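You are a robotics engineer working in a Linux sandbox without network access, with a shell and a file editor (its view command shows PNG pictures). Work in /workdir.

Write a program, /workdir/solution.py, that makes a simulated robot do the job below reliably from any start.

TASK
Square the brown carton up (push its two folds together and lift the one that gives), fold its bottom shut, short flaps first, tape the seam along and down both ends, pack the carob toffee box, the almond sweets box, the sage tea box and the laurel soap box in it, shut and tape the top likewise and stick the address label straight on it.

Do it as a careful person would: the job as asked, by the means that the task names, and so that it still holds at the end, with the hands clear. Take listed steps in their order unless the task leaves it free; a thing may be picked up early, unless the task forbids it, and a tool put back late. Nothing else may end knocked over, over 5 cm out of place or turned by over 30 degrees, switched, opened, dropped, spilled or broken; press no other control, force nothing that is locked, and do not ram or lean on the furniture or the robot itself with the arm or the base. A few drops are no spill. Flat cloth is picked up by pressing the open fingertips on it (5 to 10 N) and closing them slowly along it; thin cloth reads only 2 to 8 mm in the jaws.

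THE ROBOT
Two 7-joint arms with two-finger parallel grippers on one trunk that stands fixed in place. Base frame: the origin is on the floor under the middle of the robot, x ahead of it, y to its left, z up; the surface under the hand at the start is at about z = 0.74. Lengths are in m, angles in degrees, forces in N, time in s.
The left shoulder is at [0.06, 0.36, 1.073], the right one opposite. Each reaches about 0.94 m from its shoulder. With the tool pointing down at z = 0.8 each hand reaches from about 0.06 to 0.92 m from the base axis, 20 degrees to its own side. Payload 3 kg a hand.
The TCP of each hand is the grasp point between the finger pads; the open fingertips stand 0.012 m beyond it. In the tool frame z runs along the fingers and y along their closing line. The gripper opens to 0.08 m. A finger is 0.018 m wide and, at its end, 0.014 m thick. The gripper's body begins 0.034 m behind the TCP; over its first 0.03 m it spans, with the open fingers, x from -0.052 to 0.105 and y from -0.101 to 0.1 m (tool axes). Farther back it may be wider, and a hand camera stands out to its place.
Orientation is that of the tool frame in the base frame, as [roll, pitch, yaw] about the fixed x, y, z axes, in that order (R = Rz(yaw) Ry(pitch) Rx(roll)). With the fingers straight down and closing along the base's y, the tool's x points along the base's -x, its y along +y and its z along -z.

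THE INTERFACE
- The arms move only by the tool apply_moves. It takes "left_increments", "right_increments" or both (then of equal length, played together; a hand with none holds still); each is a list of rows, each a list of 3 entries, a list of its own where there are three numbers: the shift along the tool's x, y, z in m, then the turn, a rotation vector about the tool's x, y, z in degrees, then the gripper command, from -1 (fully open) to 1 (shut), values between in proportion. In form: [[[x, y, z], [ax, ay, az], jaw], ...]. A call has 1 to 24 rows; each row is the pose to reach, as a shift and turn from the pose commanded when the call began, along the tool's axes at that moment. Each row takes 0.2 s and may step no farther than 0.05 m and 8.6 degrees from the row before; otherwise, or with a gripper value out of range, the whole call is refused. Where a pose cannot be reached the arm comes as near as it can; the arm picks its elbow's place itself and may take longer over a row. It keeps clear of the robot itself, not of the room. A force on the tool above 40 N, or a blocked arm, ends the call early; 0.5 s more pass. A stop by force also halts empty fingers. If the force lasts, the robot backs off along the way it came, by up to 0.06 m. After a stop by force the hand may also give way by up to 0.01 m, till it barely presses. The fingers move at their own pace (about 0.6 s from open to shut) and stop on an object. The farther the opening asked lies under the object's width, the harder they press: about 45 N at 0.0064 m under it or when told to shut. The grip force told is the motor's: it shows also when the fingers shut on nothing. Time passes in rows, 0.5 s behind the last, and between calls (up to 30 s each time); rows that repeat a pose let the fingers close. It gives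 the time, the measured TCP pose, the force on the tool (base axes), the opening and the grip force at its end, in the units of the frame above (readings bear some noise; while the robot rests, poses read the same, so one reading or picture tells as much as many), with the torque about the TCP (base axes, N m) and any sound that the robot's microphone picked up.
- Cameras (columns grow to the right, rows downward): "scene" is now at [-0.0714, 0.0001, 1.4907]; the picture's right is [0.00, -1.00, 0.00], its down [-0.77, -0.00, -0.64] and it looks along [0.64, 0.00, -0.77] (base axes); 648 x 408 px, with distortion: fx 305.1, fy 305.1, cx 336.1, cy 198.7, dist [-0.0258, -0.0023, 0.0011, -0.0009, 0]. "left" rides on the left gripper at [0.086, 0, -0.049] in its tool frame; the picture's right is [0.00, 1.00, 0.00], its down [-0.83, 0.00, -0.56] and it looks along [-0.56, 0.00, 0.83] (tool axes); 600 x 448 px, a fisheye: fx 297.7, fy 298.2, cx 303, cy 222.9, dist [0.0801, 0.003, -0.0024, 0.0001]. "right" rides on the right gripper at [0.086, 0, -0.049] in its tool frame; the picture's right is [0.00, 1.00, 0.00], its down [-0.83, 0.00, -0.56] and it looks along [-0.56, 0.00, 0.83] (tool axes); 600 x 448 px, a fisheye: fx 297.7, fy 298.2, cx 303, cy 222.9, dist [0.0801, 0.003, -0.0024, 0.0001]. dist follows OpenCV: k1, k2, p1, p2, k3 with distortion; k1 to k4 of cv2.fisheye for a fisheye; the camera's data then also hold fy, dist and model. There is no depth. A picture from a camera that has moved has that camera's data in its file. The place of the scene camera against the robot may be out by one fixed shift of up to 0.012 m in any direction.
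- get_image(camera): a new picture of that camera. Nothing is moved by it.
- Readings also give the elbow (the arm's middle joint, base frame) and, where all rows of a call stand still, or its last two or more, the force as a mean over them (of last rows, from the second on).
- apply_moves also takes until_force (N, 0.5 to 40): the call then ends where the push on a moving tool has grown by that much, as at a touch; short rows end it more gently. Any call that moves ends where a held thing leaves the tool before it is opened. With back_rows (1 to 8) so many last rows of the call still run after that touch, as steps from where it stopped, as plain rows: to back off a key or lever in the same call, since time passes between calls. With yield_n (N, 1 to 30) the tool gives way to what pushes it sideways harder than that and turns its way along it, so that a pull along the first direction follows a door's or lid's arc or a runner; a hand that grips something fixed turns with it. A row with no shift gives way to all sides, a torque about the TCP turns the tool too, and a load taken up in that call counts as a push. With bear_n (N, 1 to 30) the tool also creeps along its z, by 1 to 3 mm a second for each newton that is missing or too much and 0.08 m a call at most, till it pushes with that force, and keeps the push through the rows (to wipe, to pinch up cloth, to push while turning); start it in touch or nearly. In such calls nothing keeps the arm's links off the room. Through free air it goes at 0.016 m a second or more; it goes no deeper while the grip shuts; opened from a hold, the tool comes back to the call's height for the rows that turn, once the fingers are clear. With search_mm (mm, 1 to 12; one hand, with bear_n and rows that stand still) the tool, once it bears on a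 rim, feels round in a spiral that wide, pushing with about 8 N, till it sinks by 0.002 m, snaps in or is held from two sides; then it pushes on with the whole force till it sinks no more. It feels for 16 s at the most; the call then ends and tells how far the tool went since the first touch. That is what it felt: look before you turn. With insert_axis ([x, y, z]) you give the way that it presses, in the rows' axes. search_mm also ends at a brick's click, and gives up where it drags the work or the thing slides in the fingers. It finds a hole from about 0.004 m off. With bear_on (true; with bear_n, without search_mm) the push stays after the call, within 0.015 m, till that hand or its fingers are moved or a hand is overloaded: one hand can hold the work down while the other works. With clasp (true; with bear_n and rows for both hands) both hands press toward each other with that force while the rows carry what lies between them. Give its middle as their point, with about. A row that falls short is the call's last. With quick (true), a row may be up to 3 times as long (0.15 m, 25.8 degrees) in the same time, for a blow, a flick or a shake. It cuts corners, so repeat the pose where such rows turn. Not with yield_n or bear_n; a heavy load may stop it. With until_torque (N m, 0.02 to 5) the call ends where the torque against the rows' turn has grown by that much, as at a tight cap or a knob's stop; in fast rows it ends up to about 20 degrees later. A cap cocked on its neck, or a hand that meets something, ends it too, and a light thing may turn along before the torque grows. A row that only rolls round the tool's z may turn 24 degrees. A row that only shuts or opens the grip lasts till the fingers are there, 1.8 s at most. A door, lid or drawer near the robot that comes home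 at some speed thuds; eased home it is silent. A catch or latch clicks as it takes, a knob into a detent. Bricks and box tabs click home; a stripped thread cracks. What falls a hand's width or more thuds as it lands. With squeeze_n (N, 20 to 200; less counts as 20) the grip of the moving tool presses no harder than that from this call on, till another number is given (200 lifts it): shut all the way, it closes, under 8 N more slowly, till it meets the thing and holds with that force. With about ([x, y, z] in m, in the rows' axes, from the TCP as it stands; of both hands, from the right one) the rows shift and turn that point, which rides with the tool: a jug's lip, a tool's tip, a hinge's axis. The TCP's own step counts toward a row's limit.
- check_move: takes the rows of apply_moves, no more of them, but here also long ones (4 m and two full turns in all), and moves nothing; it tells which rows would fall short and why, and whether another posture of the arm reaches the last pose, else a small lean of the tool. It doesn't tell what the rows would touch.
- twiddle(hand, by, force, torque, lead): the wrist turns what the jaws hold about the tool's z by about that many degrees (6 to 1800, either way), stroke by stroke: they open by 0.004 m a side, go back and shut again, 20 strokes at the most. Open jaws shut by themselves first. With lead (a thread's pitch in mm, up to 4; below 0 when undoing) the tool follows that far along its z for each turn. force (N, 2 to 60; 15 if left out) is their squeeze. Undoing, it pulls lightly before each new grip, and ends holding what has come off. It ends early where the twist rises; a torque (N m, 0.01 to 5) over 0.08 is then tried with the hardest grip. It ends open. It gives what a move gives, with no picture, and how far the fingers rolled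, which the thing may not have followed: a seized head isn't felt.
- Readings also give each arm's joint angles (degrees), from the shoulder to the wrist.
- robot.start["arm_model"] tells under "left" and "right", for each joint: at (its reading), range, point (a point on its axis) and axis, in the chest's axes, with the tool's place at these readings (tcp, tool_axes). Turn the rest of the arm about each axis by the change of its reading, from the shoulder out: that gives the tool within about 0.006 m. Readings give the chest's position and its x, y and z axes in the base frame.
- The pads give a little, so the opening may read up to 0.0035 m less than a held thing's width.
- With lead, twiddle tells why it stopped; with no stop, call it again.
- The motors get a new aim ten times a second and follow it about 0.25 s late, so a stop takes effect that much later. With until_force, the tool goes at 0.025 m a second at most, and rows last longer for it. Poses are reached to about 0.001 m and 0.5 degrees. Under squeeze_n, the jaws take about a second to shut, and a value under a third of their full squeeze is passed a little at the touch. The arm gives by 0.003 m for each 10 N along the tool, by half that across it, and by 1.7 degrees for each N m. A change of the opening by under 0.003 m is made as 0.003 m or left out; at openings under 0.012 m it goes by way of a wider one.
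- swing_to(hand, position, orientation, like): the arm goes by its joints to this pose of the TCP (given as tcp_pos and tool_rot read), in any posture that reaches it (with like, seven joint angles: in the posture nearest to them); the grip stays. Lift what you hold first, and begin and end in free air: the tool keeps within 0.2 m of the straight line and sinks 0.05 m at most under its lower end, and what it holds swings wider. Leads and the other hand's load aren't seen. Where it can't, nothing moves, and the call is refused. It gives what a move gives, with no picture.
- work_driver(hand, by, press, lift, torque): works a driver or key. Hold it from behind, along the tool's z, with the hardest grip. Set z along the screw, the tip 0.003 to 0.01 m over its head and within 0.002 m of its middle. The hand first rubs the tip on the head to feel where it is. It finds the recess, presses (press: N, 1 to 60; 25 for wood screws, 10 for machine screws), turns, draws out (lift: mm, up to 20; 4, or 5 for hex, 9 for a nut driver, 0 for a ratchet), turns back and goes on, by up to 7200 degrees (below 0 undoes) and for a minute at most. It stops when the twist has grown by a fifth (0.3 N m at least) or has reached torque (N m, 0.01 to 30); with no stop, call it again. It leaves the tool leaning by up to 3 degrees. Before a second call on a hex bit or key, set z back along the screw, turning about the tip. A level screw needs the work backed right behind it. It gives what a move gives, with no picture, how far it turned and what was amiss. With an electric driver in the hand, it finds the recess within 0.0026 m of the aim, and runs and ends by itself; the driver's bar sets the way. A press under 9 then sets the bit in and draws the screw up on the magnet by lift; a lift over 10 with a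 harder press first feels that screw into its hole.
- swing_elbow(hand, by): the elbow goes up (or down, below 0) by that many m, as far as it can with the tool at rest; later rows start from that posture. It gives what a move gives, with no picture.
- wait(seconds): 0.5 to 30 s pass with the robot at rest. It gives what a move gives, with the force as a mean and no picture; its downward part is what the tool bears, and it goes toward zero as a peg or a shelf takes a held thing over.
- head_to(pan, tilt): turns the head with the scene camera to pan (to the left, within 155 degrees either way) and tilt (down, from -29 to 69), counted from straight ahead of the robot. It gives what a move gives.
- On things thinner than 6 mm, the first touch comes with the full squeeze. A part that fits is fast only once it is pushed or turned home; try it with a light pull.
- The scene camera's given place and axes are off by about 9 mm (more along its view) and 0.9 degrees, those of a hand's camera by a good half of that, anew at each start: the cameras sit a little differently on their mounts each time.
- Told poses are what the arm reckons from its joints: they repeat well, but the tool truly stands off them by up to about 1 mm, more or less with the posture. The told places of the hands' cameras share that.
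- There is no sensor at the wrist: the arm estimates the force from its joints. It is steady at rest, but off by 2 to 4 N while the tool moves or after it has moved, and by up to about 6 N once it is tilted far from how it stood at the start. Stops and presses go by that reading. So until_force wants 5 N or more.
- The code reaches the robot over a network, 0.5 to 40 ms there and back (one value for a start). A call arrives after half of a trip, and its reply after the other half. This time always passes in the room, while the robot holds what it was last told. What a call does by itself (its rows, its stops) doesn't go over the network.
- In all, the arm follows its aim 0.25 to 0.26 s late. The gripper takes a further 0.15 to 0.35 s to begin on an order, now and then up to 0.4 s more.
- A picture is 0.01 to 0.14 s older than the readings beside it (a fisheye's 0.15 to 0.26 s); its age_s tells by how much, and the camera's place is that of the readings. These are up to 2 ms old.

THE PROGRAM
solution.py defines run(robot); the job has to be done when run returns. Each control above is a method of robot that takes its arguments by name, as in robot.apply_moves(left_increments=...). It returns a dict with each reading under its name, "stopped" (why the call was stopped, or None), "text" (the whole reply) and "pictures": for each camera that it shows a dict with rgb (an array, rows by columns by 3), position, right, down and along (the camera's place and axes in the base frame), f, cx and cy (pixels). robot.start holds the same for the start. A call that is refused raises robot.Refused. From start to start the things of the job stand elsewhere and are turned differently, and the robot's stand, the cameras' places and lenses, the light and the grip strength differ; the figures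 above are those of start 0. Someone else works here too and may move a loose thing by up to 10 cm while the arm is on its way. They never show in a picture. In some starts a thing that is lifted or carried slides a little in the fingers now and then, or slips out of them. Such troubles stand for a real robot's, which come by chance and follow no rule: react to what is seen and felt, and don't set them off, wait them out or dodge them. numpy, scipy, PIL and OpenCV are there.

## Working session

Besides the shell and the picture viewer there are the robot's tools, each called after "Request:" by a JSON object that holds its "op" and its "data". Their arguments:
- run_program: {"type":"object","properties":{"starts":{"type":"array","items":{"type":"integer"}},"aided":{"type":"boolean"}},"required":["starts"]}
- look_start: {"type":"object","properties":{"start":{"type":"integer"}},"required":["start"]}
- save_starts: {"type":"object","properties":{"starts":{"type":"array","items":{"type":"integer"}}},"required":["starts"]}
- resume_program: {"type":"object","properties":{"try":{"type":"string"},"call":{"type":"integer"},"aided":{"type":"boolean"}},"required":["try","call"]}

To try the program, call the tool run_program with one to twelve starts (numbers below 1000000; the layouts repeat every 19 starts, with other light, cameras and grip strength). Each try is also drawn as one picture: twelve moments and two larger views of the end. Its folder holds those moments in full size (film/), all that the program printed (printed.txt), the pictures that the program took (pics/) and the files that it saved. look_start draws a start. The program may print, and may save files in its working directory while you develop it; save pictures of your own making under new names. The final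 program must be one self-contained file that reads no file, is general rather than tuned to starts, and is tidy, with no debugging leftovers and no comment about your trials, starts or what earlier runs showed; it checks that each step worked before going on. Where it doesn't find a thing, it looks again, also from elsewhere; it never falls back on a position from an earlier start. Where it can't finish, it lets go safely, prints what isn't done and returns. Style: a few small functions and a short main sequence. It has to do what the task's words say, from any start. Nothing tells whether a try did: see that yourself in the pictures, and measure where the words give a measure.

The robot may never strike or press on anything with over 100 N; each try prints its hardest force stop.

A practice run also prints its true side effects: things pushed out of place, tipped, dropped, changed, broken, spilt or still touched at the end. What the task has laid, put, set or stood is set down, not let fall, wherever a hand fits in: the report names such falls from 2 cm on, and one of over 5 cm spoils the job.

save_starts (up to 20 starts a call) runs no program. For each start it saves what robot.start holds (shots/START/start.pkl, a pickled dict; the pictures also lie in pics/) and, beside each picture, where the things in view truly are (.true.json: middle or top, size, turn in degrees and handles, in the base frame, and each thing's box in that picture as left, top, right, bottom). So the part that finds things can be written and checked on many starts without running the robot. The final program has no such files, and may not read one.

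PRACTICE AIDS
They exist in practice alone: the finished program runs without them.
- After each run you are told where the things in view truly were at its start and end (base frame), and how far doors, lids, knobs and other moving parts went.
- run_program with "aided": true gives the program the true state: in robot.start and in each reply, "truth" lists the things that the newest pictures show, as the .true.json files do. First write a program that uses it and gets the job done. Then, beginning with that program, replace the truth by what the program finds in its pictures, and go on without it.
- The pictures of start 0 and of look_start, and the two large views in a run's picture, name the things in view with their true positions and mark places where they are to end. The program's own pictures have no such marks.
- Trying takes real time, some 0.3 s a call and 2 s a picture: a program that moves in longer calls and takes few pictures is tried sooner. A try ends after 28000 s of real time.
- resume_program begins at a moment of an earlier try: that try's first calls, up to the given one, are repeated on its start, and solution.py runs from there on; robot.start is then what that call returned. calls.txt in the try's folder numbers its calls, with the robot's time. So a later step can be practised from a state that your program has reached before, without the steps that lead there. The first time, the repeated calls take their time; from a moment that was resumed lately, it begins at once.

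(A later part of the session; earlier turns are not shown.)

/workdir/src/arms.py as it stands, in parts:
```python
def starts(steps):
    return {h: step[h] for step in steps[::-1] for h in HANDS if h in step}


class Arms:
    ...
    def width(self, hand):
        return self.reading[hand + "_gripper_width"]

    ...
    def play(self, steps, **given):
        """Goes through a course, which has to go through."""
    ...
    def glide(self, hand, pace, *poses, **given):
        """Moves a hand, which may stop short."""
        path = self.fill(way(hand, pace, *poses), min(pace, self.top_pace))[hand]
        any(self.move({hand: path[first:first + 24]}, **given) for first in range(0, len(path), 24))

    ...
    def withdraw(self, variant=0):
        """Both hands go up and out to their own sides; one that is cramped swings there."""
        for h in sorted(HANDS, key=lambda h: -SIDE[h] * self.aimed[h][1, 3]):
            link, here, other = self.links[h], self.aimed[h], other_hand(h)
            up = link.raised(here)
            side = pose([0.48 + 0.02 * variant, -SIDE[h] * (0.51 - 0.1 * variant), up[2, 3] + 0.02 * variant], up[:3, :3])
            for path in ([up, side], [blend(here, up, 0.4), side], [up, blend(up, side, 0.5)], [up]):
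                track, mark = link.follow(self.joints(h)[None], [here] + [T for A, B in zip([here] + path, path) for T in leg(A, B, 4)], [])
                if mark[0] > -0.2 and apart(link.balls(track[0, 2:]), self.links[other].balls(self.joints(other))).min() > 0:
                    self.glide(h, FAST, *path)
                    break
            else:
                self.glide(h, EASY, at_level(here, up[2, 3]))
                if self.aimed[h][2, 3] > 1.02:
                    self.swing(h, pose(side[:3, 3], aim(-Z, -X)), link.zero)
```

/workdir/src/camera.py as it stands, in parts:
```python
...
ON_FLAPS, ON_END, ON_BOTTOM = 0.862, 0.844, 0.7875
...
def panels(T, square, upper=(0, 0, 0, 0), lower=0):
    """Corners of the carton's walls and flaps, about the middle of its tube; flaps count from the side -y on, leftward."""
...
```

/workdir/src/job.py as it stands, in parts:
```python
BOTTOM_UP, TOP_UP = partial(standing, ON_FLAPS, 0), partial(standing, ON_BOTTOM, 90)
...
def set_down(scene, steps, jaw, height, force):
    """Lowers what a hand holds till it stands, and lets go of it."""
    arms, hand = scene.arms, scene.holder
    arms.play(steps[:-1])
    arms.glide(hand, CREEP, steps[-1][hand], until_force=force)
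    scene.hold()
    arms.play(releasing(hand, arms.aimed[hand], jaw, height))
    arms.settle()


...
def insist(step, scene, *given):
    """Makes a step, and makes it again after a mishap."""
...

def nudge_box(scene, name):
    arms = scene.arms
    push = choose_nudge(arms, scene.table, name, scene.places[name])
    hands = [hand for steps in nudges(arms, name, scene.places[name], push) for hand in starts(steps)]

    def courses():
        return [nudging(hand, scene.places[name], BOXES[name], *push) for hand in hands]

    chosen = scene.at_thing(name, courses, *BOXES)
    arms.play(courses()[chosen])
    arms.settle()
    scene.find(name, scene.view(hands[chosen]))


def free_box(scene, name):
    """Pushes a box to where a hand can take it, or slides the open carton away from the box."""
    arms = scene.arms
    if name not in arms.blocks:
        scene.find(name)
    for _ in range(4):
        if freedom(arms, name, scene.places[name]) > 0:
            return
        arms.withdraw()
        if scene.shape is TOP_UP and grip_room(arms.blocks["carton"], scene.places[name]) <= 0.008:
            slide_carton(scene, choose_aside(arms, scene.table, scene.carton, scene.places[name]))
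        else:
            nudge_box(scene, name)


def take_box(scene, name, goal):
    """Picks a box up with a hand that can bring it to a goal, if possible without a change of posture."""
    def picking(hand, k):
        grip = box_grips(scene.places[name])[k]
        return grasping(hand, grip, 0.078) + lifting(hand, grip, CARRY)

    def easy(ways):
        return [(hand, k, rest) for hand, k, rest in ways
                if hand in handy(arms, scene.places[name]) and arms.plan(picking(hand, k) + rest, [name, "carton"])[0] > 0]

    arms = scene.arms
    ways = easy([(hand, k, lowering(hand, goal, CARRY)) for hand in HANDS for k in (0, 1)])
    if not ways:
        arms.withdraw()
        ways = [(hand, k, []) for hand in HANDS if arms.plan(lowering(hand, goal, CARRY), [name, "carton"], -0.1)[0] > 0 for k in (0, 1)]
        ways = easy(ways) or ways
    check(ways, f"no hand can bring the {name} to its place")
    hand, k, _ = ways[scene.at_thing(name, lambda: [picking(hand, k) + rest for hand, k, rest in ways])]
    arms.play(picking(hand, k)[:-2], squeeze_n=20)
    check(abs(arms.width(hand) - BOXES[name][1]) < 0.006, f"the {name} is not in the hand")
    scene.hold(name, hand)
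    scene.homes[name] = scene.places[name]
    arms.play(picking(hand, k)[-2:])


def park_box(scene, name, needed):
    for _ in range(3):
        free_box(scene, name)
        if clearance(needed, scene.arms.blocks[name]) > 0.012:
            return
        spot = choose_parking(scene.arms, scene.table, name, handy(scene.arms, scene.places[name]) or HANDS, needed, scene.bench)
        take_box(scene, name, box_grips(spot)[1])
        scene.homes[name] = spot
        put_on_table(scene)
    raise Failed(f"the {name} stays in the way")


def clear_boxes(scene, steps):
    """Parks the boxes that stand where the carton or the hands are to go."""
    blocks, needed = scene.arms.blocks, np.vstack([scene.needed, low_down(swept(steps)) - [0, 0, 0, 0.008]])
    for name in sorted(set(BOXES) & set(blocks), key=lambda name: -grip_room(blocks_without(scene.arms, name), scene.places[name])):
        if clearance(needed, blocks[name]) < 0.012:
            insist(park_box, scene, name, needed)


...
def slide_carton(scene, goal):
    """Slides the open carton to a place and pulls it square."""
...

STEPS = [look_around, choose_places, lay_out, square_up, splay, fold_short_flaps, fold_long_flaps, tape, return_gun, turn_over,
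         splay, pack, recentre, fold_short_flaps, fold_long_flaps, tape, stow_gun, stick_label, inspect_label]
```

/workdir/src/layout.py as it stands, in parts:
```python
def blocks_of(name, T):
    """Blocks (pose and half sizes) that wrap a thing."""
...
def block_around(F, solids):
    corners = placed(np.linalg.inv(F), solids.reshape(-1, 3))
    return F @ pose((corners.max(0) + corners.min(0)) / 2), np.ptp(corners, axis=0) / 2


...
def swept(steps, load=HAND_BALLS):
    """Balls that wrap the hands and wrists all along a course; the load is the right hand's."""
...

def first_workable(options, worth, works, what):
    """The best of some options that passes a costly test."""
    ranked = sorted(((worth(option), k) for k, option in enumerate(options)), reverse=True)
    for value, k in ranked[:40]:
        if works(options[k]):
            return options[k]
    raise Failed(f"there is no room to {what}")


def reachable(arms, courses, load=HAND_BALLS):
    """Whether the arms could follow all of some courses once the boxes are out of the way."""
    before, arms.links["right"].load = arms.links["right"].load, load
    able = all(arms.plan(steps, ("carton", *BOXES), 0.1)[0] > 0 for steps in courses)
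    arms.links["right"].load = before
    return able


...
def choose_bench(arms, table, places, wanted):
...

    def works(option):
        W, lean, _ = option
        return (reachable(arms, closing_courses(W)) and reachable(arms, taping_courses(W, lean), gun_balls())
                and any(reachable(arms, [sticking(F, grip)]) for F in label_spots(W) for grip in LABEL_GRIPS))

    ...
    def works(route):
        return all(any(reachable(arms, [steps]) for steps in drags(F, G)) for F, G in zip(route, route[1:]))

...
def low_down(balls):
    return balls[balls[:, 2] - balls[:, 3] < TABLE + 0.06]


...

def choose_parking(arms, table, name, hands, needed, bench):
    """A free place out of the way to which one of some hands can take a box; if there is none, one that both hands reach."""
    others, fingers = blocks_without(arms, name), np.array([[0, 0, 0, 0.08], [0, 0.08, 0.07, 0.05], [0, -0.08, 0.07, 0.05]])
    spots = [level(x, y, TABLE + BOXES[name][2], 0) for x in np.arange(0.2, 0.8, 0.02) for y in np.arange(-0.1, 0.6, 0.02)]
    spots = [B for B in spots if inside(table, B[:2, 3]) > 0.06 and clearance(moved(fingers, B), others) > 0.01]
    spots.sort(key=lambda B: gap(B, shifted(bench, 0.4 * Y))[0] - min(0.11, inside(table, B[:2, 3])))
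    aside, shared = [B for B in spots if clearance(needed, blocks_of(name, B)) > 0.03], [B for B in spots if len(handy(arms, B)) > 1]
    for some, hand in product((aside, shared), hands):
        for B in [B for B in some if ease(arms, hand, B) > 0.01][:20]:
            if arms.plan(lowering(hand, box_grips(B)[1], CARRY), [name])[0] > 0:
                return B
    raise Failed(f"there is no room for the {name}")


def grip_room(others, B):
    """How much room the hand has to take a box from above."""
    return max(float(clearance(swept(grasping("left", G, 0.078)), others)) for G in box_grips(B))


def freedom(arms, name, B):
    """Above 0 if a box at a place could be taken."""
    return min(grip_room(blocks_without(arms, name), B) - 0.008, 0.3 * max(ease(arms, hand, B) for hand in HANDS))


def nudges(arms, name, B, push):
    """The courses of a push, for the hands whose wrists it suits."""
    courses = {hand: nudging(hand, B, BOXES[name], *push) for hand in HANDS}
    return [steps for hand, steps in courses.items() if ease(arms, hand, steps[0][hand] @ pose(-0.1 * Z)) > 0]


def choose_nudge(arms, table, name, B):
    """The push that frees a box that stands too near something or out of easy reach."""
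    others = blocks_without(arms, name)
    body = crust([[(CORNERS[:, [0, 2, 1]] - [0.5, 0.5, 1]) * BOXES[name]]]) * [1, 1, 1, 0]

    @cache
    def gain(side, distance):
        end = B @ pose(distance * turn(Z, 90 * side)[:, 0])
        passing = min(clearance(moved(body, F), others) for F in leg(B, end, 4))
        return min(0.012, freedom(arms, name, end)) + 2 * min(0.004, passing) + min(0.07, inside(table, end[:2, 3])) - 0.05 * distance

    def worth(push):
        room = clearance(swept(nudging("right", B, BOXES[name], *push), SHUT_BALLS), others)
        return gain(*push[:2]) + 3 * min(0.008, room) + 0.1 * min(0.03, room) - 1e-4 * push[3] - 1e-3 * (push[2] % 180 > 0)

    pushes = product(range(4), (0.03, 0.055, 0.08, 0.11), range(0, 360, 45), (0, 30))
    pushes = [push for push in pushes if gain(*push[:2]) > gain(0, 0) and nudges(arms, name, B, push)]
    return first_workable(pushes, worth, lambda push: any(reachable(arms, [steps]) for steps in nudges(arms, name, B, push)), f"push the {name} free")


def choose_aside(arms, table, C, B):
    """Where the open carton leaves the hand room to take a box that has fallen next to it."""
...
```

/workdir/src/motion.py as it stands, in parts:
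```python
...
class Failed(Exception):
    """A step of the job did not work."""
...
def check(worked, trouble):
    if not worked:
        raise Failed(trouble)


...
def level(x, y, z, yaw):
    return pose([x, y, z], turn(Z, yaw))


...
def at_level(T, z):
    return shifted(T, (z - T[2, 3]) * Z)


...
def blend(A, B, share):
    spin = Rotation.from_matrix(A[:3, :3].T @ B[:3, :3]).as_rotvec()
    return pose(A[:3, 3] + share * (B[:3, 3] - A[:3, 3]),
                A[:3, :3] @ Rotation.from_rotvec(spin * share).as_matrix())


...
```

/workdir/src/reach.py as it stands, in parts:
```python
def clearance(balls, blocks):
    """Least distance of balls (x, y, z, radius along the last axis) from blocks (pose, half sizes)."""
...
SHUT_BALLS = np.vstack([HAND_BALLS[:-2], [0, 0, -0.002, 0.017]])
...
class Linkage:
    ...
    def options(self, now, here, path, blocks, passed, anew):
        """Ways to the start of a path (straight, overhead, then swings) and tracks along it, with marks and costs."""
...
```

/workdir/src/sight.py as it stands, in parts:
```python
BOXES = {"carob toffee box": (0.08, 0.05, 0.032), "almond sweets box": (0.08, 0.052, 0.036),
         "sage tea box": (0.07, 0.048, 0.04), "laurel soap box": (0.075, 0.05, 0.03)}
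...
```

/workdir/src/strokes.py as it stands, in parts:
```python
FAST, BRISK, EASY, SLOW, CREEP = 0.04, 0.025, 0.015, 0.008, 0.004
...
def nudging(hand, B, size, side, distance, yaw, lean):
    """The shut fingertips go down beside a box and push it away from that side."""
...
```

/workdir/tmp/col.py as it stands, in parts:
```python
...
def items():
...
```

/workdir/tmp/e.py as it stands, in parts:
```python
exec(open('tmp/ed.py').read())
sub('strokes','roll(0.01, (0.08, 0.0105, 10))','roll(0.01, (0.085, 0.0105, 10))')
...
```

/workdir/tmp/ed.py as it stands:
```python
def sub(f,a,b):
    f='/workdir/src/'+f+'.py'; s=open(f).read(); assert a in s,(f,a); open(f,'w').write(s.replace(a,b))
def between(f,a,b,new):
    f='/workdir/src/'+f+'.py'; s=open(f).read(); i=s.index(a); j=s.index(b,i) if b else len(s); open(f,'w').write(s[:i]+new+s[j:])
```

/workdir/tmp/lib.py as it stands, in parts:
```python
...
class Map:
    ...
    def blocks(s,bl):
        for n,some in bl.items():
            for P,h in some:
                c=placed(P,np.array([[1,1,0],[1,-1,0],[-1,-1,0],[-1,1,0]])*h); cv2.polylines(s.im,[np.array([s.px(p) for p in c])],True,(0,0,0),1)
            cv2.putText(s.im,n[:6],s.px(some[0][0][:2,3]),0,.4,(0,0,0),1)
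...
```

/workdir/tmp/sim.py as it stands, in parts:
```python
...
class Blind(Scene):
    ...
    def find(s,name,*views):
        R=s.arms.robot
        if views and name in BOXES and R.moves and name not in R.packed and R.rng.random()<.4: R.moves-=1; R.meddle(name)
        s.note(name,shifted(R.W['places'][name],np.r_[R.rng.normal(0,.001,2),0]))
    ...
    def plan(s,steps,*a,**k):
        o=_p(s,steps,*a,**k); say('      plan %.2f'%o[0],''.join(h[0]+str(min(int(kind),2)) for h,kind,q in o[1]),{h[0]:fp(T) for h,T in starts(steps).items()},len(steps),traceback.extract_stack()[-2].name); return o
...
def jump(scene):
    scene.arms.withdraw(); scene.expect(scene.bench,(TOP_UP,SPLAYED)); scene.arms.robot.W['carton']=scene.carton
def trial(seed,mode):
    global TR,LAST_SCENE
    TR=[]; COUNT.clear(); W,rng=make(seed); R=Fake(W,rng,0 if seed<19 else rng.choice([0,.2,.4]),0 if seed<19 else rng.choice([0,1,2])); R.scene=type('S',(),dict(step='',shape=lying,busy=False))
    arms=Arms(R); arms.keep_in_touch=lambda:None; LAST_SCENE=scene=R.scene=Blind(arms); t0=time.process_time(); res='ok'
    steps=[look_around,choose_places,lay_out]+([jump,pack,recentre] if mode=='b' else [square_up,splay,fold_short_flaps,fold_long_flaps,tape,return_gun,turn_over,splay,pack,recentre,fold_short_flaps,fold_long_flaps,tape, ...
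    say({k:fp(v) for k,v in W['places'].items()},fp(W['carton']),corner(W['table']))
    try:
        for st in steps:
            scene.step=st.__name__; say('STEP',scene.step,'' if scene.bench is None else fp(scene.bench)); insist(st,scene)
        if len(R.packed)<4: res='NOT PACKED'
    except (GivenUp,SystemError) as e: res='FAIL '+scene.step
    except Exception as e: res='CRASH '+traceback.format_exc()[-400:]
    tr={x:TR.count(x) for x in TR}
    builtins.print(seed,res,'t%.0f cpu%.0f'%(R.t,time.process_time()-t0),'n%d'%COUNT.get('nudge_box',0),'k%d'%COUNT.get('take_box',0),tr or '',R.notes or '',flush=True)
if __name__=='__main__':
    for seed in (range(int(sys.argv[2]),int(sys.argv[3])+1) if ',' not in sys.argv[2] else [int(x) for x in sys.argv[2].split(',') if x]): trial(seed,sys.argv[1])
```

```bash
cd /workdir; cat tmp/ed.py; cat > tmp/e1.py <<'EOF'
exec(open('tmp/ed.py').read())
sub('job','''    arms.play(steps[:-1])
    arms.glide(hand, CREEP''','''    check(arms.width(hand) > 0.012, f"the {scene.held} has slipped out of the hand")
    arms.play(steps[:-1])
    arms.glide(hand, CREEP''')
sub('arms','''            for path in ([up, side], [blend(here, up, 0.4), side], [up, blend(up, side, 0.5)], [up]):
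''','''            rolled = [[up, side @ level(0, 0, 0, roll)] for roll in (60, -60)]
            for path in ([up, side], [blend(here, up, 0.4), side], *rolled, [up, blend(up, side, 0.5)], [up]):
''')
sub('layout','''def choose_parking(arms''','''def leeway(name, B, needed, bench):
    """How far a box stands from the room that is needed, and a hand that takes it from the open carton."""
    carton = block_around(bench, panels(at_level(bench, ON_BOTTOM), 90, (-50, 0, -50, 0), 90))
    return min(clearance(needed, blocks_of(name, B)), grip_room([carton], B))


def choose_parking(arms''')
sub('layout','''    aside, shared = [B for B in spots if clearance(needed, blocks_of(name, B)) > 0.03], [B''','''    aside, shared = [B for B in spots if leeway(name, B, needed, bench) > 0.03], [B''')
sub('job','''        if clearance(needed, scene.arms.blocks[name]) > 0.012:
            return
        spot''','''        if leeway(name, scene.places[name], needed, scene.bench) > 0.012:
            return
        spot''')
between('job','def clear_boxes','def work','''def loose_boxes(scene):
    """The boxes on the table, the easiest to take first."""
    return sorted(set(BOXES) & set(scene.arms.blocks), key=lambda name: -freedom(scene.arms, name, scene.places[name]))


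def clear_boxes(scene, steps):
    """Parks the boxes that stand where the carton or the hands are to go."""
    needed = np.vstack([scene.needed, low_down(swept(steps)) - [0, 0, 0, 0.008]])
    for name in loose_boxes(scene):
        if clearance(needed, scene.arms.blocks[name]) < 0.012:
            insist(park_box, scene, name, needed)


def ready_boxes(scene):
    """While the carton is still flat, each box gets a place from which it can be packed."""
    for name in loose_boxes(scene):
        insist(park_box, scene, name, scene.needed)


''')
sub('job','lay_out, square_up, splay, fold_short_flaps, fold_long_flaps, tape, return_gun, turn_over,\n         splay,','lay_out, ready_boxes, square_up, splay, fold_short_flaps, fold_long_flaps, tape, return_gun,\n         turn_over, splay,')
EOF
python3 tmp/e1.py; grep -n "def panels" -A22 src/sight.py; cat src/main.py; cat mkfinal.sh mk.sh; cat src/devrun.py | head -70
```

```text
def sub(f,a,b):
    f='/workdir/src/'+f+'.py'; s=open(f).read(); assert a in s,(f,a); open(f,'w').write(s.replace(a,b))
def between(f,a,b,new):
    f='/workdir/src/'+f+'.py'; s=open(f).read(); i=s.index(a); j=s.index(b,i) if b else len(s); open(f,'w').write(s[:i]+new+s[j:])


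def run(robot):
    scene = Scene(Arms(robot))
    to_do = list(STEPS)
    try:
        while to_do:
            insist(to_do[0], scene)
            to_do.pop(0)
    except GivenUp:
        print("Not done:", ", ".join(step.__name__.replace("_", " ") for step in to_do))
    finish(scene)
#!/bin/bash
cd /workdir; cat src/{motion,reach,arms,strokes,camera,sight,layout,scene,job,main}.py > solution.py
python3 -m py_compile solution.py && python3 -m pyflakes solution.py | head; wc solution.py
#!/bin/bash
# mk.sh [stop step] [state.pkl] -> dev solution.py
cd /workdir; cat src/{motion,reach,arms,strokes,camera,sight,layout,scene,job,dev,devrun}.py > solution.py
python3 - "$@" >> solution.py <<'PY'
import sys,base64,pickle
a=sys.argv[1:]; print('STOP =',(int(a[0]) or None) if a else None)
R=[]
for f in a[1:]:
    st=pickle.load(open(f,'rb')); log=pickle.load(open(f.rsplit('/',1)[0]+'/log.pkl','rb')); t=[l[2]['t'] for l in log if l[0]<=st['call'] and 't' in l[2]][-1]
    R.append((t,base64.b64encode(open(f,'rb').read()).decode())); print(f,'call',st['call'],'t',t,file=sys.stderr)
print('RESUME =',repr(R))
PY
[ -n "$EXTRA" ] && cat $EXTRA >> solution.py
python3 -m py_compile solution.py && python3 -m pyflakes solution.py 2>/dev/null | head

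# ---------------- dev run ----------------
import base64, traceback
def _mm(v): return '[' + ' '.join('%.0f' % (1000 * x) for x in v) + ']'
def _f(T): return '(%.3f,%.3f,%.0f)' % (*T[:2, 3], bearing(T[:, 0]))
def _wrap(cls, name, after):
    old = getattr(cls, name) if isinstance(cls, type) else cls[name]
    def new(*a, **k):
        t0 = time.process_time(); out = old(*a, **k); after(out, time.process_time() - t0, *a, **k); return out
    setattr(cls, name, new) if isinstance(cls, type) else cls.__setitem__(name, new)
SPY = None; LAST = {}
def _note(out, dt, s, name, T):
    t = SPY.fresh.get({'label': 'address label', 'tape gun': 'red tape gun'}.get(name, name)); e = ''
    if t and name != 'leaflet': e = 'err%s %.1f' % (_mm(T[:2, 3] - t['centre'][:2]), (bearing(T[:, 0]) - t['yaw'] - 90 * (name == 'label') + 90) % 180 - 90)
    print('  note', name[:6], _f(T), e)
def _true_carton(s):
    t = SPY.truth.get('brown carton')
    if not t: return ''
    c = np.array(t['centre']); loc = (c - s.carton[:3, 3]) @ s.carton[:3, :3]
    if s.shape is not lying: loc[1] -= np.sign(loc[1]) * .077
    return 'err%s yaw%.1f tilt%s' % (_mm(loc[:2]), (t['yaw'] - bearing(s.carton[:, 0]) + 90) % 180 - 90, t['tilt']) + ' ' + ' '.join(''.join(w[0] for w in n.split()[:2]) + '%.0f' % v['now'] for n, v in sorted(SPY.truth.items()) if 'now' in v and (abs(v['now']) > 2.5) and n not in ('back wall', 'right wall'))
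def _look(out, dt, s, *o): print('  look', [n for n, v in SHAPES.items() if v is s.shape][0], _f(s.carton), np.round(s.angles).astype(int), 'sh%.2f' % LAST['share'], _true_carton(s), '%.0fs' % dt)
def _fit(out, dt, *a): LAST['share'] = out[1]; LAST.setdefault('all', []).append(round(float(out[1]), 2))
def _ready(out, dt, s, *c, **k): print('  ready', out, '/', len(c), LAST.get('plans', [])[-len(c):][out], '%.0fs' % dt); LAST['plans'] = []
def _plan(out, dt, s, *a, **k): LAST.setdefault('plans', []).append('%.2f %s' % (out[0], ''.join(h[0] + str(min(int(kind), 2)) for h, kind, q in out[1])))
def _enter(out, dt, s, hand, T, kind, q):
    if kind > 1 or not out:
        last = [o for n, name, o in SPY.log if name == 'swing_to']
        print('  enter', hand, out, 'dq', (last[-1][hand + '_joint angles'] - q).round().astype(int) if out else '', q.round().astype(int))
_wrap(Arms, 'poised', lambda out, *a: out or print('  NOT POISED', LAST.get('plans', [])[-1:]))
_wrap(Scene, 'note', _note); _wrap(Scene, 'look', _look); _wrap(globals(), 'fit_carton', _fit); _wrap(Arms, 'ready', _ready); _wrap(Arms, 'plan', _plan); _wrap(Arms, 'enter', _enter)
_wrap(Arms, 'withdraw', lambda *a: print('  WITHDRAW', LAST.get('plans', [])[-8:], LAST.get('all', [])[-3:]))
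_wrap(globals(), 'choose_bench', lambda out, dt, *a: print('  bench', _f(out[0]), 'lean %.0f of %.0f' % (out[1], a[-1]), '%.0fs' % dt))
for _n in ('choose_opening',): _wrap(globals(), _n, lambda out, dt, *a, n=_n: print(' ', n, _f(out), '%.0fs' % dt))
_wrap(globals(), 'choose_route', lambda out, dt, *a: print('  route', *map(_f, out), '%.0fs' % dt))
_wrap(globals(), 'camera_mounts', lambda out, dt, *a: print('  mounts', *[_mm(T[:3, 3]) + str(Rotation.from_matrix(T[:3, :3]).as_rotvec(degrees=True).round(1)) for T in out.values()]))
def _grip(out, dt, view):
    T = ARMS.at('right'); t = SPY.fresh.get('red tape gun'); f = lambda c, h: '%s ry%.0f' % (_mm(c), np.degrees(np.arctan2((c - h)[2], (h - c)[0])))
    print('  grip', _mm(out), 'true', t and f(*placed(np.linalg.inv(T), [t['centre'], t['handles'][0]])))
_wrap(globals(), 'handle_distances', _grip)
_wrap(Strip, 'push', lambda out, dt, s, n: print('  push %.1f' % out, _mm(placed(np.linalg.inv(s.C), s.roller())), 'C', _mm(s.C[:3, 3])))
_wrap(globals(), 'let_go', lambda *a: print('  LET GO done'))
_init = Failed.__init__
def _failed(s, *a):
    _init(s, *a); print('  FAILED', str(a[0])[:150], *['%s:%d' % (f.name, f.lineno) for f in traceback.extract_stack()[:-1] if f.name not in ('new', 'check') and f.filename.endswith('solution.py')][-5:], LAST.get('plans', [])[-4:], LAST.get('all', [])[-4:]); TROUBLES.append(str(a[0])[:60])
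Failed.__init__ = _failed; TROUBLES = []
SHAPES = {'lying': lying, 'bottom': BOTTOM_UP, 'top': TOP_UP, 'end': on_end}
def _state(scene, k):
    a = scene.arms
    d = {n: v for n, v in scene.__dict__.items() if n not in ('arms', 'shape', 'states')}
    return dict(k=k, scene=d, shape=[n for n, v in SHAPES.items() if v is scene.shape], blocks=a.blocks, opening=a.opening, aimed=a.aimed, first={n: SPY.first[n] for n in ('arm_model', 'chest position', 'chest axes')})
def run(robot):
    global SPY, ARMS
    SPY = spy = Spy(robot); first = 0; now = robot.wait(seconds=0.5)['t'] if RESUME else 0; state = pickle.loads(base64.b64decode(min(RESUME, key=lambda r: abs(r[0] + 0.6 - now))[1])) if RESUME else None; spy.n += bool(RESUME)
    if state: spy.first = state['first']
    spy.start = spy.first; ARMS = arms = Arms(spy); scene = Scene(arms); result = 'DONE'
    if state:
        scene.__dict__.update(state['scene']); scene.shape = SHAPES[state['shape'][0]]; arms.blocks, arms.opening, first = state['blocks'], state['opening'], state['k']; scene.states = [(scene.shape, scene.angles)]; scene.hold(scene.held, scene.holder, scene.grip)
    try:
        for k, step in list(enumerate(STEPS))[first:STOP]:
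            print('STEP', k, step.__name__, 'call', spy.n, 't', arms.reading['t']); pickle.dump(dict(_state(scene, k), call=spy.n), open('state%02d.pkl' % k, 'wb'))
            result = 'in ' + step.__name__; insist(step, scene); result = 'DONE'
        if STOP: pickle.dump(dict(_state(scene, STOP), call=spy.n), open('state%02d.pkl' % STOP, 'wb'))
        finish(scene)
    except Exception as e:
        print(*['%s:%d' % (f.name, f.lineno) for f in traceback.extract_tb(e.__traceback__) if f.name != 'new']); print(LAST.get('plans', [])[-8:], LAST.get('all', [])[-5:]); result += ' ' + repr(e)
        for c in CAMERAS: spy.get_image(camera=c)
    spy.save(); print('END', spy.n, result); builtins.print(result[:100], TROUBLES)
```

```bash
cd /workdir; sed -i 's/steps=\[look_around,choose_places,lay_out\]/steps=[look_around,choose_places,lay_out,ready_boxes]/' tmp/sim.py; export OMP_NUM_THREADS=1; (python3 tmp/sim.py b 0 9 > tmp/s0.txt 2>&1 & python3 tmp/sim.py b 10 18 > tmp/s1.txt 2>&1; wait); cat tmp/s0.txt tmp/s1.txt
```

```text
0 ok t205 cpu20 n0 k6  
1 ok t265 cpu26 n1 k7  
2 ok t257 cpu30 n1 k7  
3 ok t265 cpu28 n1 k7  
4 ok t289 cpu26 n1 k8  
5 ok t218 cpu21 n1 k6  
6 ok t168 cpu20 n0 k6  
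7 ok t241 cpu24 n0 k6  
8 ok t230 cpu23 n1 k6  
9 ok t306 cpu27 n1 k8  
10 ok t228 cpu24 n0 k7  
11 ok t287 cpu33 n0 k8  
12 ok t194 cpu22 n0 k6  
13 ok t294 cpu26 n2 k8  
14 ok t270 cpu33 n1 k7 {'there is no room for the almond sweets box': 1} 
15 ok t199 cpu22 n0 k6  
16 ok t243 cpu22 n1 k5  
17 ok t250 cpu29 n1 k6  
18 ok t258 cpu28 n0 k8  
```

```bash
cd /workdir; export OMP_NUM_THREADS=1; python3 tmp/sim.py b 14 14 v; (python3 tmp/sim.py b 28,45,47 x > tmp/s0.txt 2>&1 & python3 tmp/sim.py b 76,92,94 x > tmp/s1.txt 2>&1; wait); cat tmp/s0.txt tmp/s1.txt
```

```text
{'leaflet': '(0.587,-0.228,-13)', 'label': '(0.549,0.090,-19)', 'tape gun': '(0.465,-0.644,9)', 'carob toffee box': '(0.302,-0.004,175)', 'almond sweets box': '(0.300,0.110,140)', 'sage tea box': '(0.419,-0.009,48)', 'laurel soap box': '(0.438,0.150,84)'} (0.350,-0.181,-91) [0.22  0.405 0.   ]
STEP look_around 
STEP choose_places 
STEP lay_out (0.360,-0.100,-115)
  > take_box sage tea box (0.419,-0.008,48) (0.440,0.280,180)
  > take_box carob toffee box (0.302,-0.004,175) (0.580,0.280,180)
STEP ready_boxes (0.360,-0.100,-115)
  TROUBLE there is no room for the almond sweets box insist:45 park_box:117 choose_parking:234
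  > take_box almond sweets box (0.300,0.111,140) (0.300,0.300,180)
  > nudge_box laurel soap box (0.436,0.150,84)
STEP jump (0.360,-0.100,-115)
STEP pack (0.360,-0.100,-115)
  > take_box carob toffee box (0.582,0.278,0) (0.342,-0.139,65)
  > take_box almond sweets box (0.299,0.298,-0) (0.342,-0.139,65)
  > take_box sage tea box (0.439,0.279,-0) (0.378,-0.061,-115)
  > take_box laurel soap box (0.385,0.152,88) (0.378,-0.061,-115)
STEP recentre (0.360,-0.100,-115)
14 ok t270 cpu33 n1 k7 {'there is no room for the almond sweets box': 1} 
28 FAIL pack t394 cpu63 n9 k8 {'(slip)': 1, 'the almond sweets box has slipped out of the': 1, 'there is no room to push the almond sweets b': 6} 
45 FAIL pack t185 cpu71 n7 k3 {'(slip)': 1, 'there is no room to push the almond sweets b': 6} 
47 ok t252 cpu23 n1 k6  
76 ok t179 cpu18 n0 k5  
92 FAIL ready_boxes t192 cpu38 n7 k3 {'(slip)': 1, 'there is no room to push the carob toffee bo': 7} 
94 ok t205 cpu20 n0 k5  
```

```bash
cd /workdir; export OMP_NUM_THREADS=1; (python3 tmp/sim.py b 28,92 x v > tmp/s0.txt 2>&1 & python3 tmp/sim.py b 45, x v > tmp/s1.txt 2>&1; wait); cat tmp/s0.txt tmp/s1.txt | uniq | cut -c1-330
```

```text
{'leaflet': '(0.735,-0.213,3)', 'label': '(0.587,0.233,-10)', 'tape gun': '(0.501,-0.419,26)', 'carob toffee box': '(0.373,0.103,132)', 'almond sweets box': '(0.343,0.260,109)', 'sage tea box': '(0.553,0.095,80)', 'laurel soap box': '(0.450,0.247,107)'} (0.386,-0.114,-72) [0.29  0.555 0.   ]
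STEP look_around 
STEP choose_places 
STEP lay_out (0.460,-0.100,-143)
  > take_box carob toffee box (0.374,0.103,132) (0.440,0.380,180)
   someone moves carob toffee box (0.440,0.381,-180) (0.345,0.396,-179)
  > nudge_box carob toffee box (0.346,0.396,1)
   someone moves carob toffee box (0.345,0.396,-179) (0.423,0.380,-177)
  > nudge_box carob toffee box (0.530,0.378,1)
  > take_box sage tea box (0.552,0.095,80) (0.600,0.440,180)
  > take_box almond sweets box (0.344,0.262,109) (0.640,0.020,180)
   slip almond sweets box (0.343,0.265,108)
  TROUBLE a move was stopped (slip) park_box:118 new:151 take_box:109 play:71
  > take_box almond sweets box (0.343,0.266,108) (0.340,0.340,180)
  > nudge_box laurel soap box (0.451,0.248,107)
  > take_box laurel soap box (0.400,0.230,110) (0.440,0.240,180)
  > take_box laurel soap box (0.441,0.242,0) (0.740,0.360,180)
STEP ready_boxes (0.460,-0.100,-143)
STEP jump (0.460,-0.100,-143)
STEP pack (0.460,-0.100,-143)
  > take_box carob toffee box (0.475,0.377,1) (0.426,-0.126,37)
  > take_box almond sweets box (0.341,0.340,-0) (0.426,-0.126,37)
   slip almond sweets box (0.524,-0.490,-2)
  TROUBLE the almond sweets box has slipped out of the hand insist:45 pack_box:396 set_down:11 check:27
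  > nudge_box almond sweets box (0.525,-0.491,-2)
  TROUBLE there is no room to push the almond sweets box free new:151 nudge_box:60 choose_nudge:270 first_workable:114
  > nudge_box almond sweets box (0.525,-0.491,-2)
  TROUBLE there is no room to push the almond sweets box free new:151 nudge_box:60 choose_nudge:270 first_workable:114
  > nudge_box almond sweets box (0.525,-0.491,-2)
  TROUBLE there is no room to push the almond sweets box free new:151 nudge_box:60 choose_nudge:270 first_workable:114
  > nudge_box almond sweets box (0.525,-0.491,-2)
  TROUBLE there is no room to push the almond sweets box free new:151 nudge_box:60 choose_nudge:270 first_workable:114
  > nudge_box almond sweets box (0.525,-0.491,-2)
  TROUBLE there is no room to push the almond sweets box free new:151 nudge_box:60 choose_nudge:270 first_workable:114
  > nudge_box almond sweets box (0.525,-0.491,-2)
  TROUBLE there is no room to push the almond sweets box free new:151 nudge_box:60 choose_nudge:270 first_workable:114
28 FAIL pack t394 cpu64 n9 k8 {'(slip)': 1, 'the almond sweets box has slipped out of the': 1, 'there is no room to push the almond sweets b': 6} 
{'leaflet': '(0.695,-0.166,8)', 'label': '(0.535,0.214,23)', 'tape gun': '(0.633,-0.531,-15)', 'carob toffee box': '(0.648,0.082,18)', 'almond sweets box': '(0.386,0.325,-140)', 'sage tea box': '(0.530,0.033,130)', 'laurel soap box': '(0.415,0.016,179)'} (0.448,-0.229,19) [0.29  0.495 0.   ]
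STEP look_around 
STEP choose_places 
STEP lay_out (0.460,-0.220,-143)
  > take_box laurel soap box (0.416,0.015,179) (0.400,0.180,180)
  > take_box sage tea box (0.531,0.032,130) (0.500,0.400,180)
   slip sage tea box (0.525,0.070,131)
  TROUBLE a move was stopped (slip) ready:122 <genexpr>:122 enter:147 play:71
  > take_box sage tea box (0.523,0.069,-49) (0.500,0.400,180)
STEP ready_boxes (0.460,-0.220,-143)
  > nudge_box carob toffee box (0.649,0.081,18)
  TROUBLE there is no room to push the carob toffee box free new:151 nudge_box:60 choose_nudge:270 first_workable:114
  > nudge_box carob toffee box (0.649,0.081,18)
  TROUBLE there is no room to push the carob toffee box free new:151 nudge_box:60 choose_nudge:270 first_workable:114
  > nudge_box carob toffee box (0.649,0.081,18)
  TROUBLE there is no room to push the carob toffee box free new:151 nudge_box:60 choose_nudge:270 first_workable:114
  > nudge_box carob toffee box (0.649,0.081,18)
  TROUBLE there is no room to push the carob toffee box free new:151 nudge_box:60 choose_nudge:270 first_workable:114
  > nudge_box carob toffee box (0.649,0.081,18)
  TROUBLE there is no room to push the carob toffee box free new:151 nudge_box:60 choose_nudge:270 first_workable:114
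  > nudge_box carob toffee box (0.649,0.081,18)
  TROUBLE there is no room to push the carob toffee box free new:151 nudge_box:60 choose_nudge:270 first_workable:114
  > nudge_box carob toffee box (0.649,0.081,18)
  TROUBLE there is no room to push the carob toffee box free new:151 nudge_box:60 choose_nudge:270 first_workable:114
92 FAIL ready_boxes t192 cpu38 n7 k3 {'(slip)': 1, 'there is no room to push the carob toffee bo': 7} 
{'leaflet': '(0.789,-0.229,0)', 'label': '(0.607,0.101,3)', 'tape gun': '(0.502,-0.544,12)', 'carob toffee box': '(0.497,0.034,131)', 'almond sweets box': '(0.542,0.271,-160)', 'sage tea box': '(0.409,0.253,-135)', 'laurel soap box': '(0.488,0.169,135)'} (0.412,-0.167,-16) [0.286 0.456 0.   ]
STEP look_around 
STEP choose_places 
STEP lay_out (0.460,-0.160,-137)
  > nudge_box carob toffee box (0.498,0.035,131)
  > take_box carob toffee box (0.455,0.002,125) (0.460,0.380,180)
STEP ready_boxes (0.460,-0.160,-137)
STEP jump (0.460,-0.160,-137)
STEP pack (0.460,-0.160,-137)
  > take_box carob toffee box (0.461,0.379,-0) (0.429,-0.189,43)
  > take_box almond sweets box (0.541,0.270,-160) (0.429,-0.189,43)
   slip almond sweets box (0.521,0.092,-152)
  TROUBLE a move was stopped (slip) ready:122 <genexpr>:122 enter:147 play:71
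  > nudge_box almond sweets box (0.521,0.091,-152)
  TROUBLE there is no room to push the almond sweets box free new:151 nudge_box:60 choose_nudge:270 first_workable:114
  > nudge_box almond sweets box (0.521,0.091,-152)
  TROUBLE there is no room to push the almond sweets box free new:151 nudge_box:60 choose_nudge:270 first_workable:114
  > nudge_box almond sweets box (0.521,0.091,-152)
  TROUBLE there is no room to push the almond sweets box free new:151 nudge_box:60 choose_nudge:270 first_workable:114
  > nudge_box almond sweets box (0.521,0.091,-152)
  TROUBLE there is no room to push the almond sweets box free new:151 nudge_box:60 choose_nudge:270 first_workable:114
  > nudge_box almond sweets box (0.521,0.091,-152)
  TROUBLE there is no room to push the almond sweets box free new:151 nudge_box:60 choose_nudge:270 first_workable:114
  > nudge_box almond sweets box (0.521,0.091,-152)
  TROUBLE there is no room to push the almond sweets box free new:151 nudge_box:60 choose_nudge:270 first_workable:114
45 FAIL pack t185 cpu72 n7 k3 {'(slip)': 1, 'there is no room to push the almond sweets b': 6} 
```

```bash
cd /workdir; cat > tmp/n1.py <<'EOF'
import sys
seed=int(sys.argv[1]); sys.argv=['x','b','0','0']
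src=open('/workdir/tmp/sim.py').read().replace("if __name__=='__main__':","if 0:"); exec(src)
_fw=first_workable
def first_workable(options,worth,works,what):
    try: return _fw(options,worth,works,what)
    except Failed:
        if not what.startswith('push'): raise
        sc=LAST_SCENE; arms=sc.arms; name=what[9:-5]; B=sc.places[name]; P=builtins.print
        P(what,len(options),'freedom',freedom(arms,name,B),{k:round(grip_room(v,B),3) for k,v in arms.blocks.items() if k!=name})
        for w,push in sorted(((worth(o),o) for o in options),reverse=True)[:14]:
            st=nudging('right',B,BOXES[name],*push)
            P(push,'%.3f'%w,{k[:5]:(round(float(clearance(swept(st,SHUT_BALLS),v)),3),round(float(clearance(swept(st),v)),3)) for k,v in arms.blocks.items() if k!=name and clearance(swept(st),v)<.02},[(list(starts(s)),round(float(arms.plan(s,('carton',*BOXES))[0]),2)) for s in nudges(arms,name,B,push)])
        raise SystemError
trial(seed,'b')
EOF
export OMP_NUM_THREADS=1; (python3 tmp/n1.py 92 > tmp/s0.txt 2>&1 & python3 tmp/n1.py 45 > tmp/s1.txt 2>&1; wait); cat tmp/s0.txt tmp/s1.txt
```

```text
push the carob toffee box free 14 freedom -0.00373500587559902 {'leaflet': 0.004, 'label': 0.008, 'tape gun': 0.455, 'almond sweets box': 0.241, 'carton': 0.116, 'laurel soap box': 0.169, 'sage tea box': 0.22}
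(2, 0.03, 45, 30) 0.074 {'leafl': (0.012, 0.012), 'label': (0.001, 0.001)} [(['left'], 2.89)]
(2, 0.03, 135, 30) 0.070 {'leafl': (-0.0, -0.0), 'label': (0.011, 0.011)} [(['left'], 2.93), (['right'], 2.57)]
(2, 0.03, 315, 0) 0.058 {'leafl': (-0.005, -0.005), 'label': (0.019, 0.019)} [(['left'], -0.24)]
(2, 0.03, 270, 0) 0.055 {'leafl': (-0.006, -0.006), 'label': (0.003, 0.003)} [(['left'], -0.33)]
(2, 0.03, 90, 30) 0.031 {'leafl': (-0.013, -0.013), 'label': (0.014, 0.014)} [(['left'], -0.64)]
(2, 0.03, 45, 0) 0.001 {'leafl': (-0.023, -0.023)} [(['left'], -1.18)]
(2, 0.03, 225, 0) 0.000 {'leafl': (-0.024, -0.024)} [(['left'], -1.18)]
(2, 0.03, 90, 0) -0.001 {'leafl': (-0.024, -0.024)} [(['left'], -1.3)]
(2, 0.03, 135, 0) -0.002 {'leafl': (-0.024, -0.024)} [(['left'], -1.21)]
(2, 0.03, 180, 30) -0.010 {'leafl': (-0.026, -0.026), 'label': (0.004, 0.004)} [(['left'], -1.31), (['right'], -1.31)]
(2, 0.03, 180, 0) -0.023 {'leafl': (-0.031, -0.031), 'label': (0.01, 0.01)} [(['left'], -1.63)]
(2, 0.03, 0, 0) -0.023 {'leafl': (-0.031, -0.031), 'label': (0.01, 0.01)} [(['left'], -1.63)]
(2, 0.03, 225, 30) -0.028 {'leafl': (-0.032, -0.032)} [(['left'], -1.49), (['right'], -1.49)]
(2, 0.03, 270, 30) -0.071 {'leafl': (-0.046, -0.046)} [(['left'], -8.85), (['right'], -1.48)]
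92 FAIL ready_boxes t152 cpu25 n1 k3 {'(slip)': 1} 
push the almond sweets box free 32 freedom -0.012741885978756598 {'leaflet': 0.224, 'label': -0.005, 'tape gun': 0.467, 'sage tea box': 0.085, 'laurel soap box': -0.0, 'carton': 0.057}
(0, 0.03, 135, 30) 0.010 {'label': (-0.021, -0.026), 'laure': (0.016, 0.007), 'carto': (0.017, 0.017)} [(['left'], -1.22), (['right'], -1.29)]
(0, 0.055, 135, 30) 0.010 {'label': (-0.021, -0.026), 'laure': (0.016, 0.001), 'carto': (-0.004, -0.004)} [(['left'], -1.22), (['right'], -1.29)]
(0, 0.03, 180, 30) 0.008 {'label': (-0.021, -0.034), 'laure': (0.025, -0.0), 'carto': (0.005, 0.005)} [(['left'], -1.71), (['right'], -1.71)]
(0, 0.055, 180, 30) 0.008 {'label': (-0.021, -0.034), 'laure': (0.025, -0.002), 'carto': (-0.006, -0.006)} [(['left'], -1.71), (['right'], -1.71)]
(0, 0.03, 90, 30) -0.001 {'label': (-0.024, -0.039), 'laure': (0.016, 0.014)} [(['left'], -1.77), (['right'], -1.77)]
(0, 0.055, 90, 30) -0.001 {'label': (-0.024, -0.037), 'laure': (0.016, 0.015)} [(['left'], -1.77), (['right'], -1.77)]
(0, 0.03, 225, 30) -0.003 {'label': (-0.025, -0.054), 'laure': (0.027, 0.01), 'carto': (0.006, 0.006)} [(['left'], -2.57), (['right'], -2.68)]
(0, 0.055, 225, 30) -0.004 {'label': (-0.025, -0.054), 'laure': (0.027, 0.011), 'carto': (-0.012, -0.012)} [(['left'], -2.57), (['right'], -2.68)]
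(0, 0.03, 180, 0) -0.007 {'label': (-0.027, -0.043), 'laure': (0.031, 0.004)} [(['left'], -2.16), (['right'], -2.16)]
(0, 0.03, 0, 0) -0.007 {'label': (-0.027, -0.043), 'laure': (0.031, 0.004)} [(['left'], -2.14), (['right'], -2.16)]
(0, 0.055, 180, 0) -0.007 {'label': (-0.027, -0.043), 'laure': (0.026, -0.001)} [(['left'], -2.16), (['right'], -2.16)]
(0, 0.055, 0, 0) -0.007 {'label': (-0.027, -0.043), 'laure': (0.026, -0.001), 'carto': (0.014, 0.014)} [(['left'], -2.14), (['right'], -2.16)]
(0, 0.03, 315, 0) -0.008 {'label': (-0.027, -0.029)} [(['left'], -1.46), (['right'], -1.46)]
(0, 0.03, 270, 0) -0.008 {'label': (-0.027, -0.044)} [(['left'], -2.14), (['right'], -2.22)]
45 FAIL pack t151 cpu32 n2 k3 {'(slip)': 1} 
```

```bash
cd /workdir; cat > tmp/e1.py <<'EOF'
exec(open('tmp/ed.py').read())
sub('job','''def nudge_box(scene, name):
    arms = scene.arms
    push = choose_nudge(arms, scene.table, name, scene.places[name])
''','''def nudge_box(scene, name, push):
    arms = scene.arms
''')
between('job','def free_box','def take_box','''def clear_around(scene, name):
    """Parks the free boxes around one that cannot be pushed free; tells whether there were any."""
    arms, around = scene.arms, np.array([[*scene.places[name][:3, 3], 0.13]])
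    near = [box for box in loose_boxes(scene) if clearance(around, arms.blocks[box]) < 0 < freedom(arms, box, scene.places[box])]
    for box in near:
        park_box(scene, box, np.vstack([scene.needed, around]))
    return bool(near)


def free_box(scene, name):
    """Makes what room can be made for a hand to take a box: by pushing that, or by moving the open carton or other boxes away."""
    arms = scene.arms
    if name not in arms.blocks:
        scene.find(name)
    for _ in range(4):
        B = scene.places[name]
        if freedom(arms, name, B) > 0:
            return
        arms.withdraw()
        if scene.shape is TOP_UP and grip_room(arms.blocks["carton"], B) <= 0.008:
            slide_carton(scene, choose_aside(arms, scene.table, scene.carton, B))
        elif push := choose_nudge(arms, scene.table, name, B):
            nudge_box(scene, name, push)
        elif not clear_around(scene, name):
            return


''')
sub('job','''            return
        spot = choose_parking''','''            return
        scene.arms.withdraw()
        spot = choose_parking''')
sub('layout','''def first_workable(options, worth, works, what):
    """The best of some options that passes a costly test."""
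    ranked = sorted(((worth(option), k) for k, option in enumerate(options)), reverse=True)
    for value, k in ranked[:40]:
        if works(options[k]):
            return options[k]
    raise Failed(f"there is no room to {what}")
''','''def first_workable(options, worth, works, what=None):
    """The best of some options that passes a costly test; there has to be one if its purpose is named."""
    ranked = sorted(((worth(option), k) for k, option in enumerate(options)), reverse=True)
    for value, k in ranked[:40]:
        if works(options[k]):
            return options[k]
    check(not what, f"there is no room to {what}")
''')
sub('layout','''lambda push: any(reachable(arms, [steps]) for steps in nudges(arms, name, B, push)), f"push the {name} free")''','''lambda push: any(arms.plan(steps, ("carton", *BOXES))[0] > 0 for steps in nudges(arms, name, B, push)))''')
sub('layout','"""The push that frees a box that stands too near something or out of easy reach."""','"""The push, if there is one, that frees a box that stands too near something or out of easy reach."""')
EOF
python3 tmp/e1.py; python3 --version; export OMP_NUM_THREADS=1; (python3 tmp/sim.py b 92,14 x v > tmp/s0.txt 2>&1 & python3 tmp/sim.py b 45, x v > tmp/s1.txt 2>&1; wait); cat tmp/s0.txt tmp/s1.txt | uniq | cut -c1-200
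```

```text
Python 3.13.15
{'leaflet': '(0.695,-0.166,8)', 'label': '(0.535,0.214,23)', 'tape gun': '(0.633,-0.531,-15)', 'carob toffee box': '(0.648,0.082,18)', 'almond sweets box': '(0.386,0.325,-140)', 'sage tea box': '(0.53
STEP look_around 
STEP choose_places 
STEP lay_out (0.460,-0.220,-143)
  > take_box laurel soap box (0.416,0.015,179) (0.400,0.180,180)
  > take_box sage tea box (0.531,0.032,130) (0.500,0.400,180)
   slip sage tea box (0.525,0.070,131)
  TROUBLE a move was stopped (slip) ready:122 <genexpr>:122 enter:147 play:71
  > take_box sage tea box (0.523,0.069,-49) (0.500,0.400,180)
STEP ready_boxes (0.460,-0.220,-143)
92 CRASH _n,lambda sc,name,*a:(name,fp(sc.places[name]),*[fp(x) for x in a[:1]]))
                                                                                               ~~^^^
  File "/workdir/tmp/sim.py", line 7, in fp
    def fp(T): return '(%.3f,%.3f,%.0f)'%(*T[:2,3],bearing(T[:,0]))
                                           ~^^^^^^
TypeError: tuple indices must be integers or slices, not tuple
 t155 cpu21 n0 k3 {'(slip)': 1} 
{'leaflet': '(0.587,-0.228,-13)', 'label': '(0.549,0.090,-19)', 'tape gun': '(0.465,-0.644,9)', 'carob toffee box': '(0.302,-0.004,175)', 'almond sweets box': '(0.300,0.110,140)', 'sage tea box': '(0.
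STEP look_around 
STEP choose_places 
STEP lay_out (0.360,-0.100,-115)
  > take_box sage tea box (0.419,-0.008,48) (0.440,0.280,180)
  > take_box carob toffee box (0.302,-0.004,175) (0.580,0.280,180)
STEP ready_boxes (0.360,-0.100,-115)
  > take_box almond sweets box (0.300,0.111,140) (0.300,0.300,180)
14 CRASH _n,lambda sc,name,*a:(name,fp(sc.places[name]),*[fp(x) for x in a[:1]]))
                                                                                               ~~^^^
  File "/workdir/tmp/sim.py", line 7, in fp
    def fp(T): return '(%.3f,%.3f,%.0f)'%(*T[:2,3],bearing(T[:,0]))
                                           ~^^^^^^
TypeError: tuple indices must be integers or slices, not tuple
 t132 cpu20 n0 k3  
{'leaflet': '(0.789,-0.229,0)', 'label': '(0.607,0.101,3)', 'tape gun': '(0.502,-0.544,12)', 'carob toffee box': '(0.497,0.034,131)', 'almond sweets box': '(0.542,0.271,-160)', 'sage tea box': '(0.409
STEP look_around 
STEP choose_places 
STEP lay_out (0.460,-0.160,-137)
45 CRASH _n,lambda sc,name,*a:(name,fp(sc.places[name]),*[fp(x) for x in a[:1]]))
                                                                                               ~~^^^
  File "/workdir/tmp/sim.py", line 7, in fp
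    def fp(T): return '(%.3f,%.3f,%.0f)'%(*T[:2,3],bearing(T[:,0]))
                                           ~^^^^^^
TypeError: tuple indices must be integers or slices, not tuple
 t12 cpu12 n0 k0  
```

```bash
cd /workdir; sed -i 's/\*\[fp(x) for x in a\[:1\]\]))/*[x if isinstance(x,tuple) else fp(x) for x in a[:1]]))/' tmp/sim.py; export OMP_NUM_THREADS=1; (python3 tmp/sim.py b 92,14 x > tmp/s0.txt 2>&1 & python3 tmp/sim.py b 45, x v > tmp/s1.txt 2>&1; wait); cat tmp/s0.txt tmp/s1.txt | uniq | cut -c1-200; (python3 tmp/sim.py f 0 0 > tmp/s0.txt 2>&1 & python3 tmp/sim.py f 14 14 > tmp/s1.txt 2>&1; wait); cat tmp/s0.txt tmp/s1.txt
```

```text
92 ok t368 cpu31 n2 k9 {'(slip)': 3} 
14 ok t276 cpu26 n1 k7  
{'leaflet': '(0.789,-0.229,0)', 'label': '(0.607,0.101,3)', 'tape gun': '(0.502,-0.544,12)', 'carob toffee box': '(0.497,0.034,131)', 'almond sweets box': '(0.542,0.271,-160)', 'sage tea box': '(0.409
STEP look_around 
STEP choose_places 
STEP lay_out (0.460,-0.160,-137)
  > nudge_box carob toffee box (0.498,0.035,131) (1, 0.055, 180, 30)
  > take_box carob toffee box (0.455,0.002,125) (0.460,0.380,180)
STEP ready_boxes (0.460,-0.160,-137)
STEP jump (0.460,-0.160,-137)
STEP pack (0.460,-0.160,-137)
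  > take_box carob toffee box (0.461,0.379,-0) (0.429,-0.189,43)
  > take_box almond sweets box (0.541,0.270,-160) (0.429,-0.189,43)
   slip almond sweets box (0.521,0.092,-152)
  TROUBLE a move was stopped (slip) ready:122 <genexpr>:122 enter:147 play:71
  > take_box laurel soap box (0.488,0.170,135) (0.540,0.300,180)
   slip laurel soap box (0.510,0.205,94)
  TROUBLE a move was stopped (slip) ready:122 <genexpr>:122 enter:147 play:71
  > take_box almond sweets box (0.521,0.091,-152) (0.429,-0.189,43)
  TROUBLE the arms find no way to their next place take_box:115 at_thing:153 approach:142 ready:126
  > take_box almond sweets box (0.521,0.091,-152) (0.429,-0.189,43)
  TROUBLE the arms find no way to their next place take_box:115 at_thing:153 approach:142 ready:126
  > take_box almond sweets box (0.521,0.091,-152) (0.429,-0.189,43)
  TROUBLE the arms find no way to their next place take_box:115 at_thing:153 approach:142 ready:126
  > take_box almond sweets box (0.521,0.091,-152) (0.429,-0.189,43)
  TROUBLE the arms find no way to their next place take_box:115 at_thing:153 approach:142 ready:126
  > take_box almond sweets box (0.521,0.091,-152) (0.429,-0.189,43)
  TROUBLE the arms find no way to their next place take_box:115 at_thing:153 approach:142 ready:126
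45 FAIL pack t267 cpu113 n1 k9 {'(slip)': 2, 'the arms find no way to their next place': 5} 
0 ok t764 cpu36 n0 k6  
14 ok t845 cpu43 n1 k7  
```

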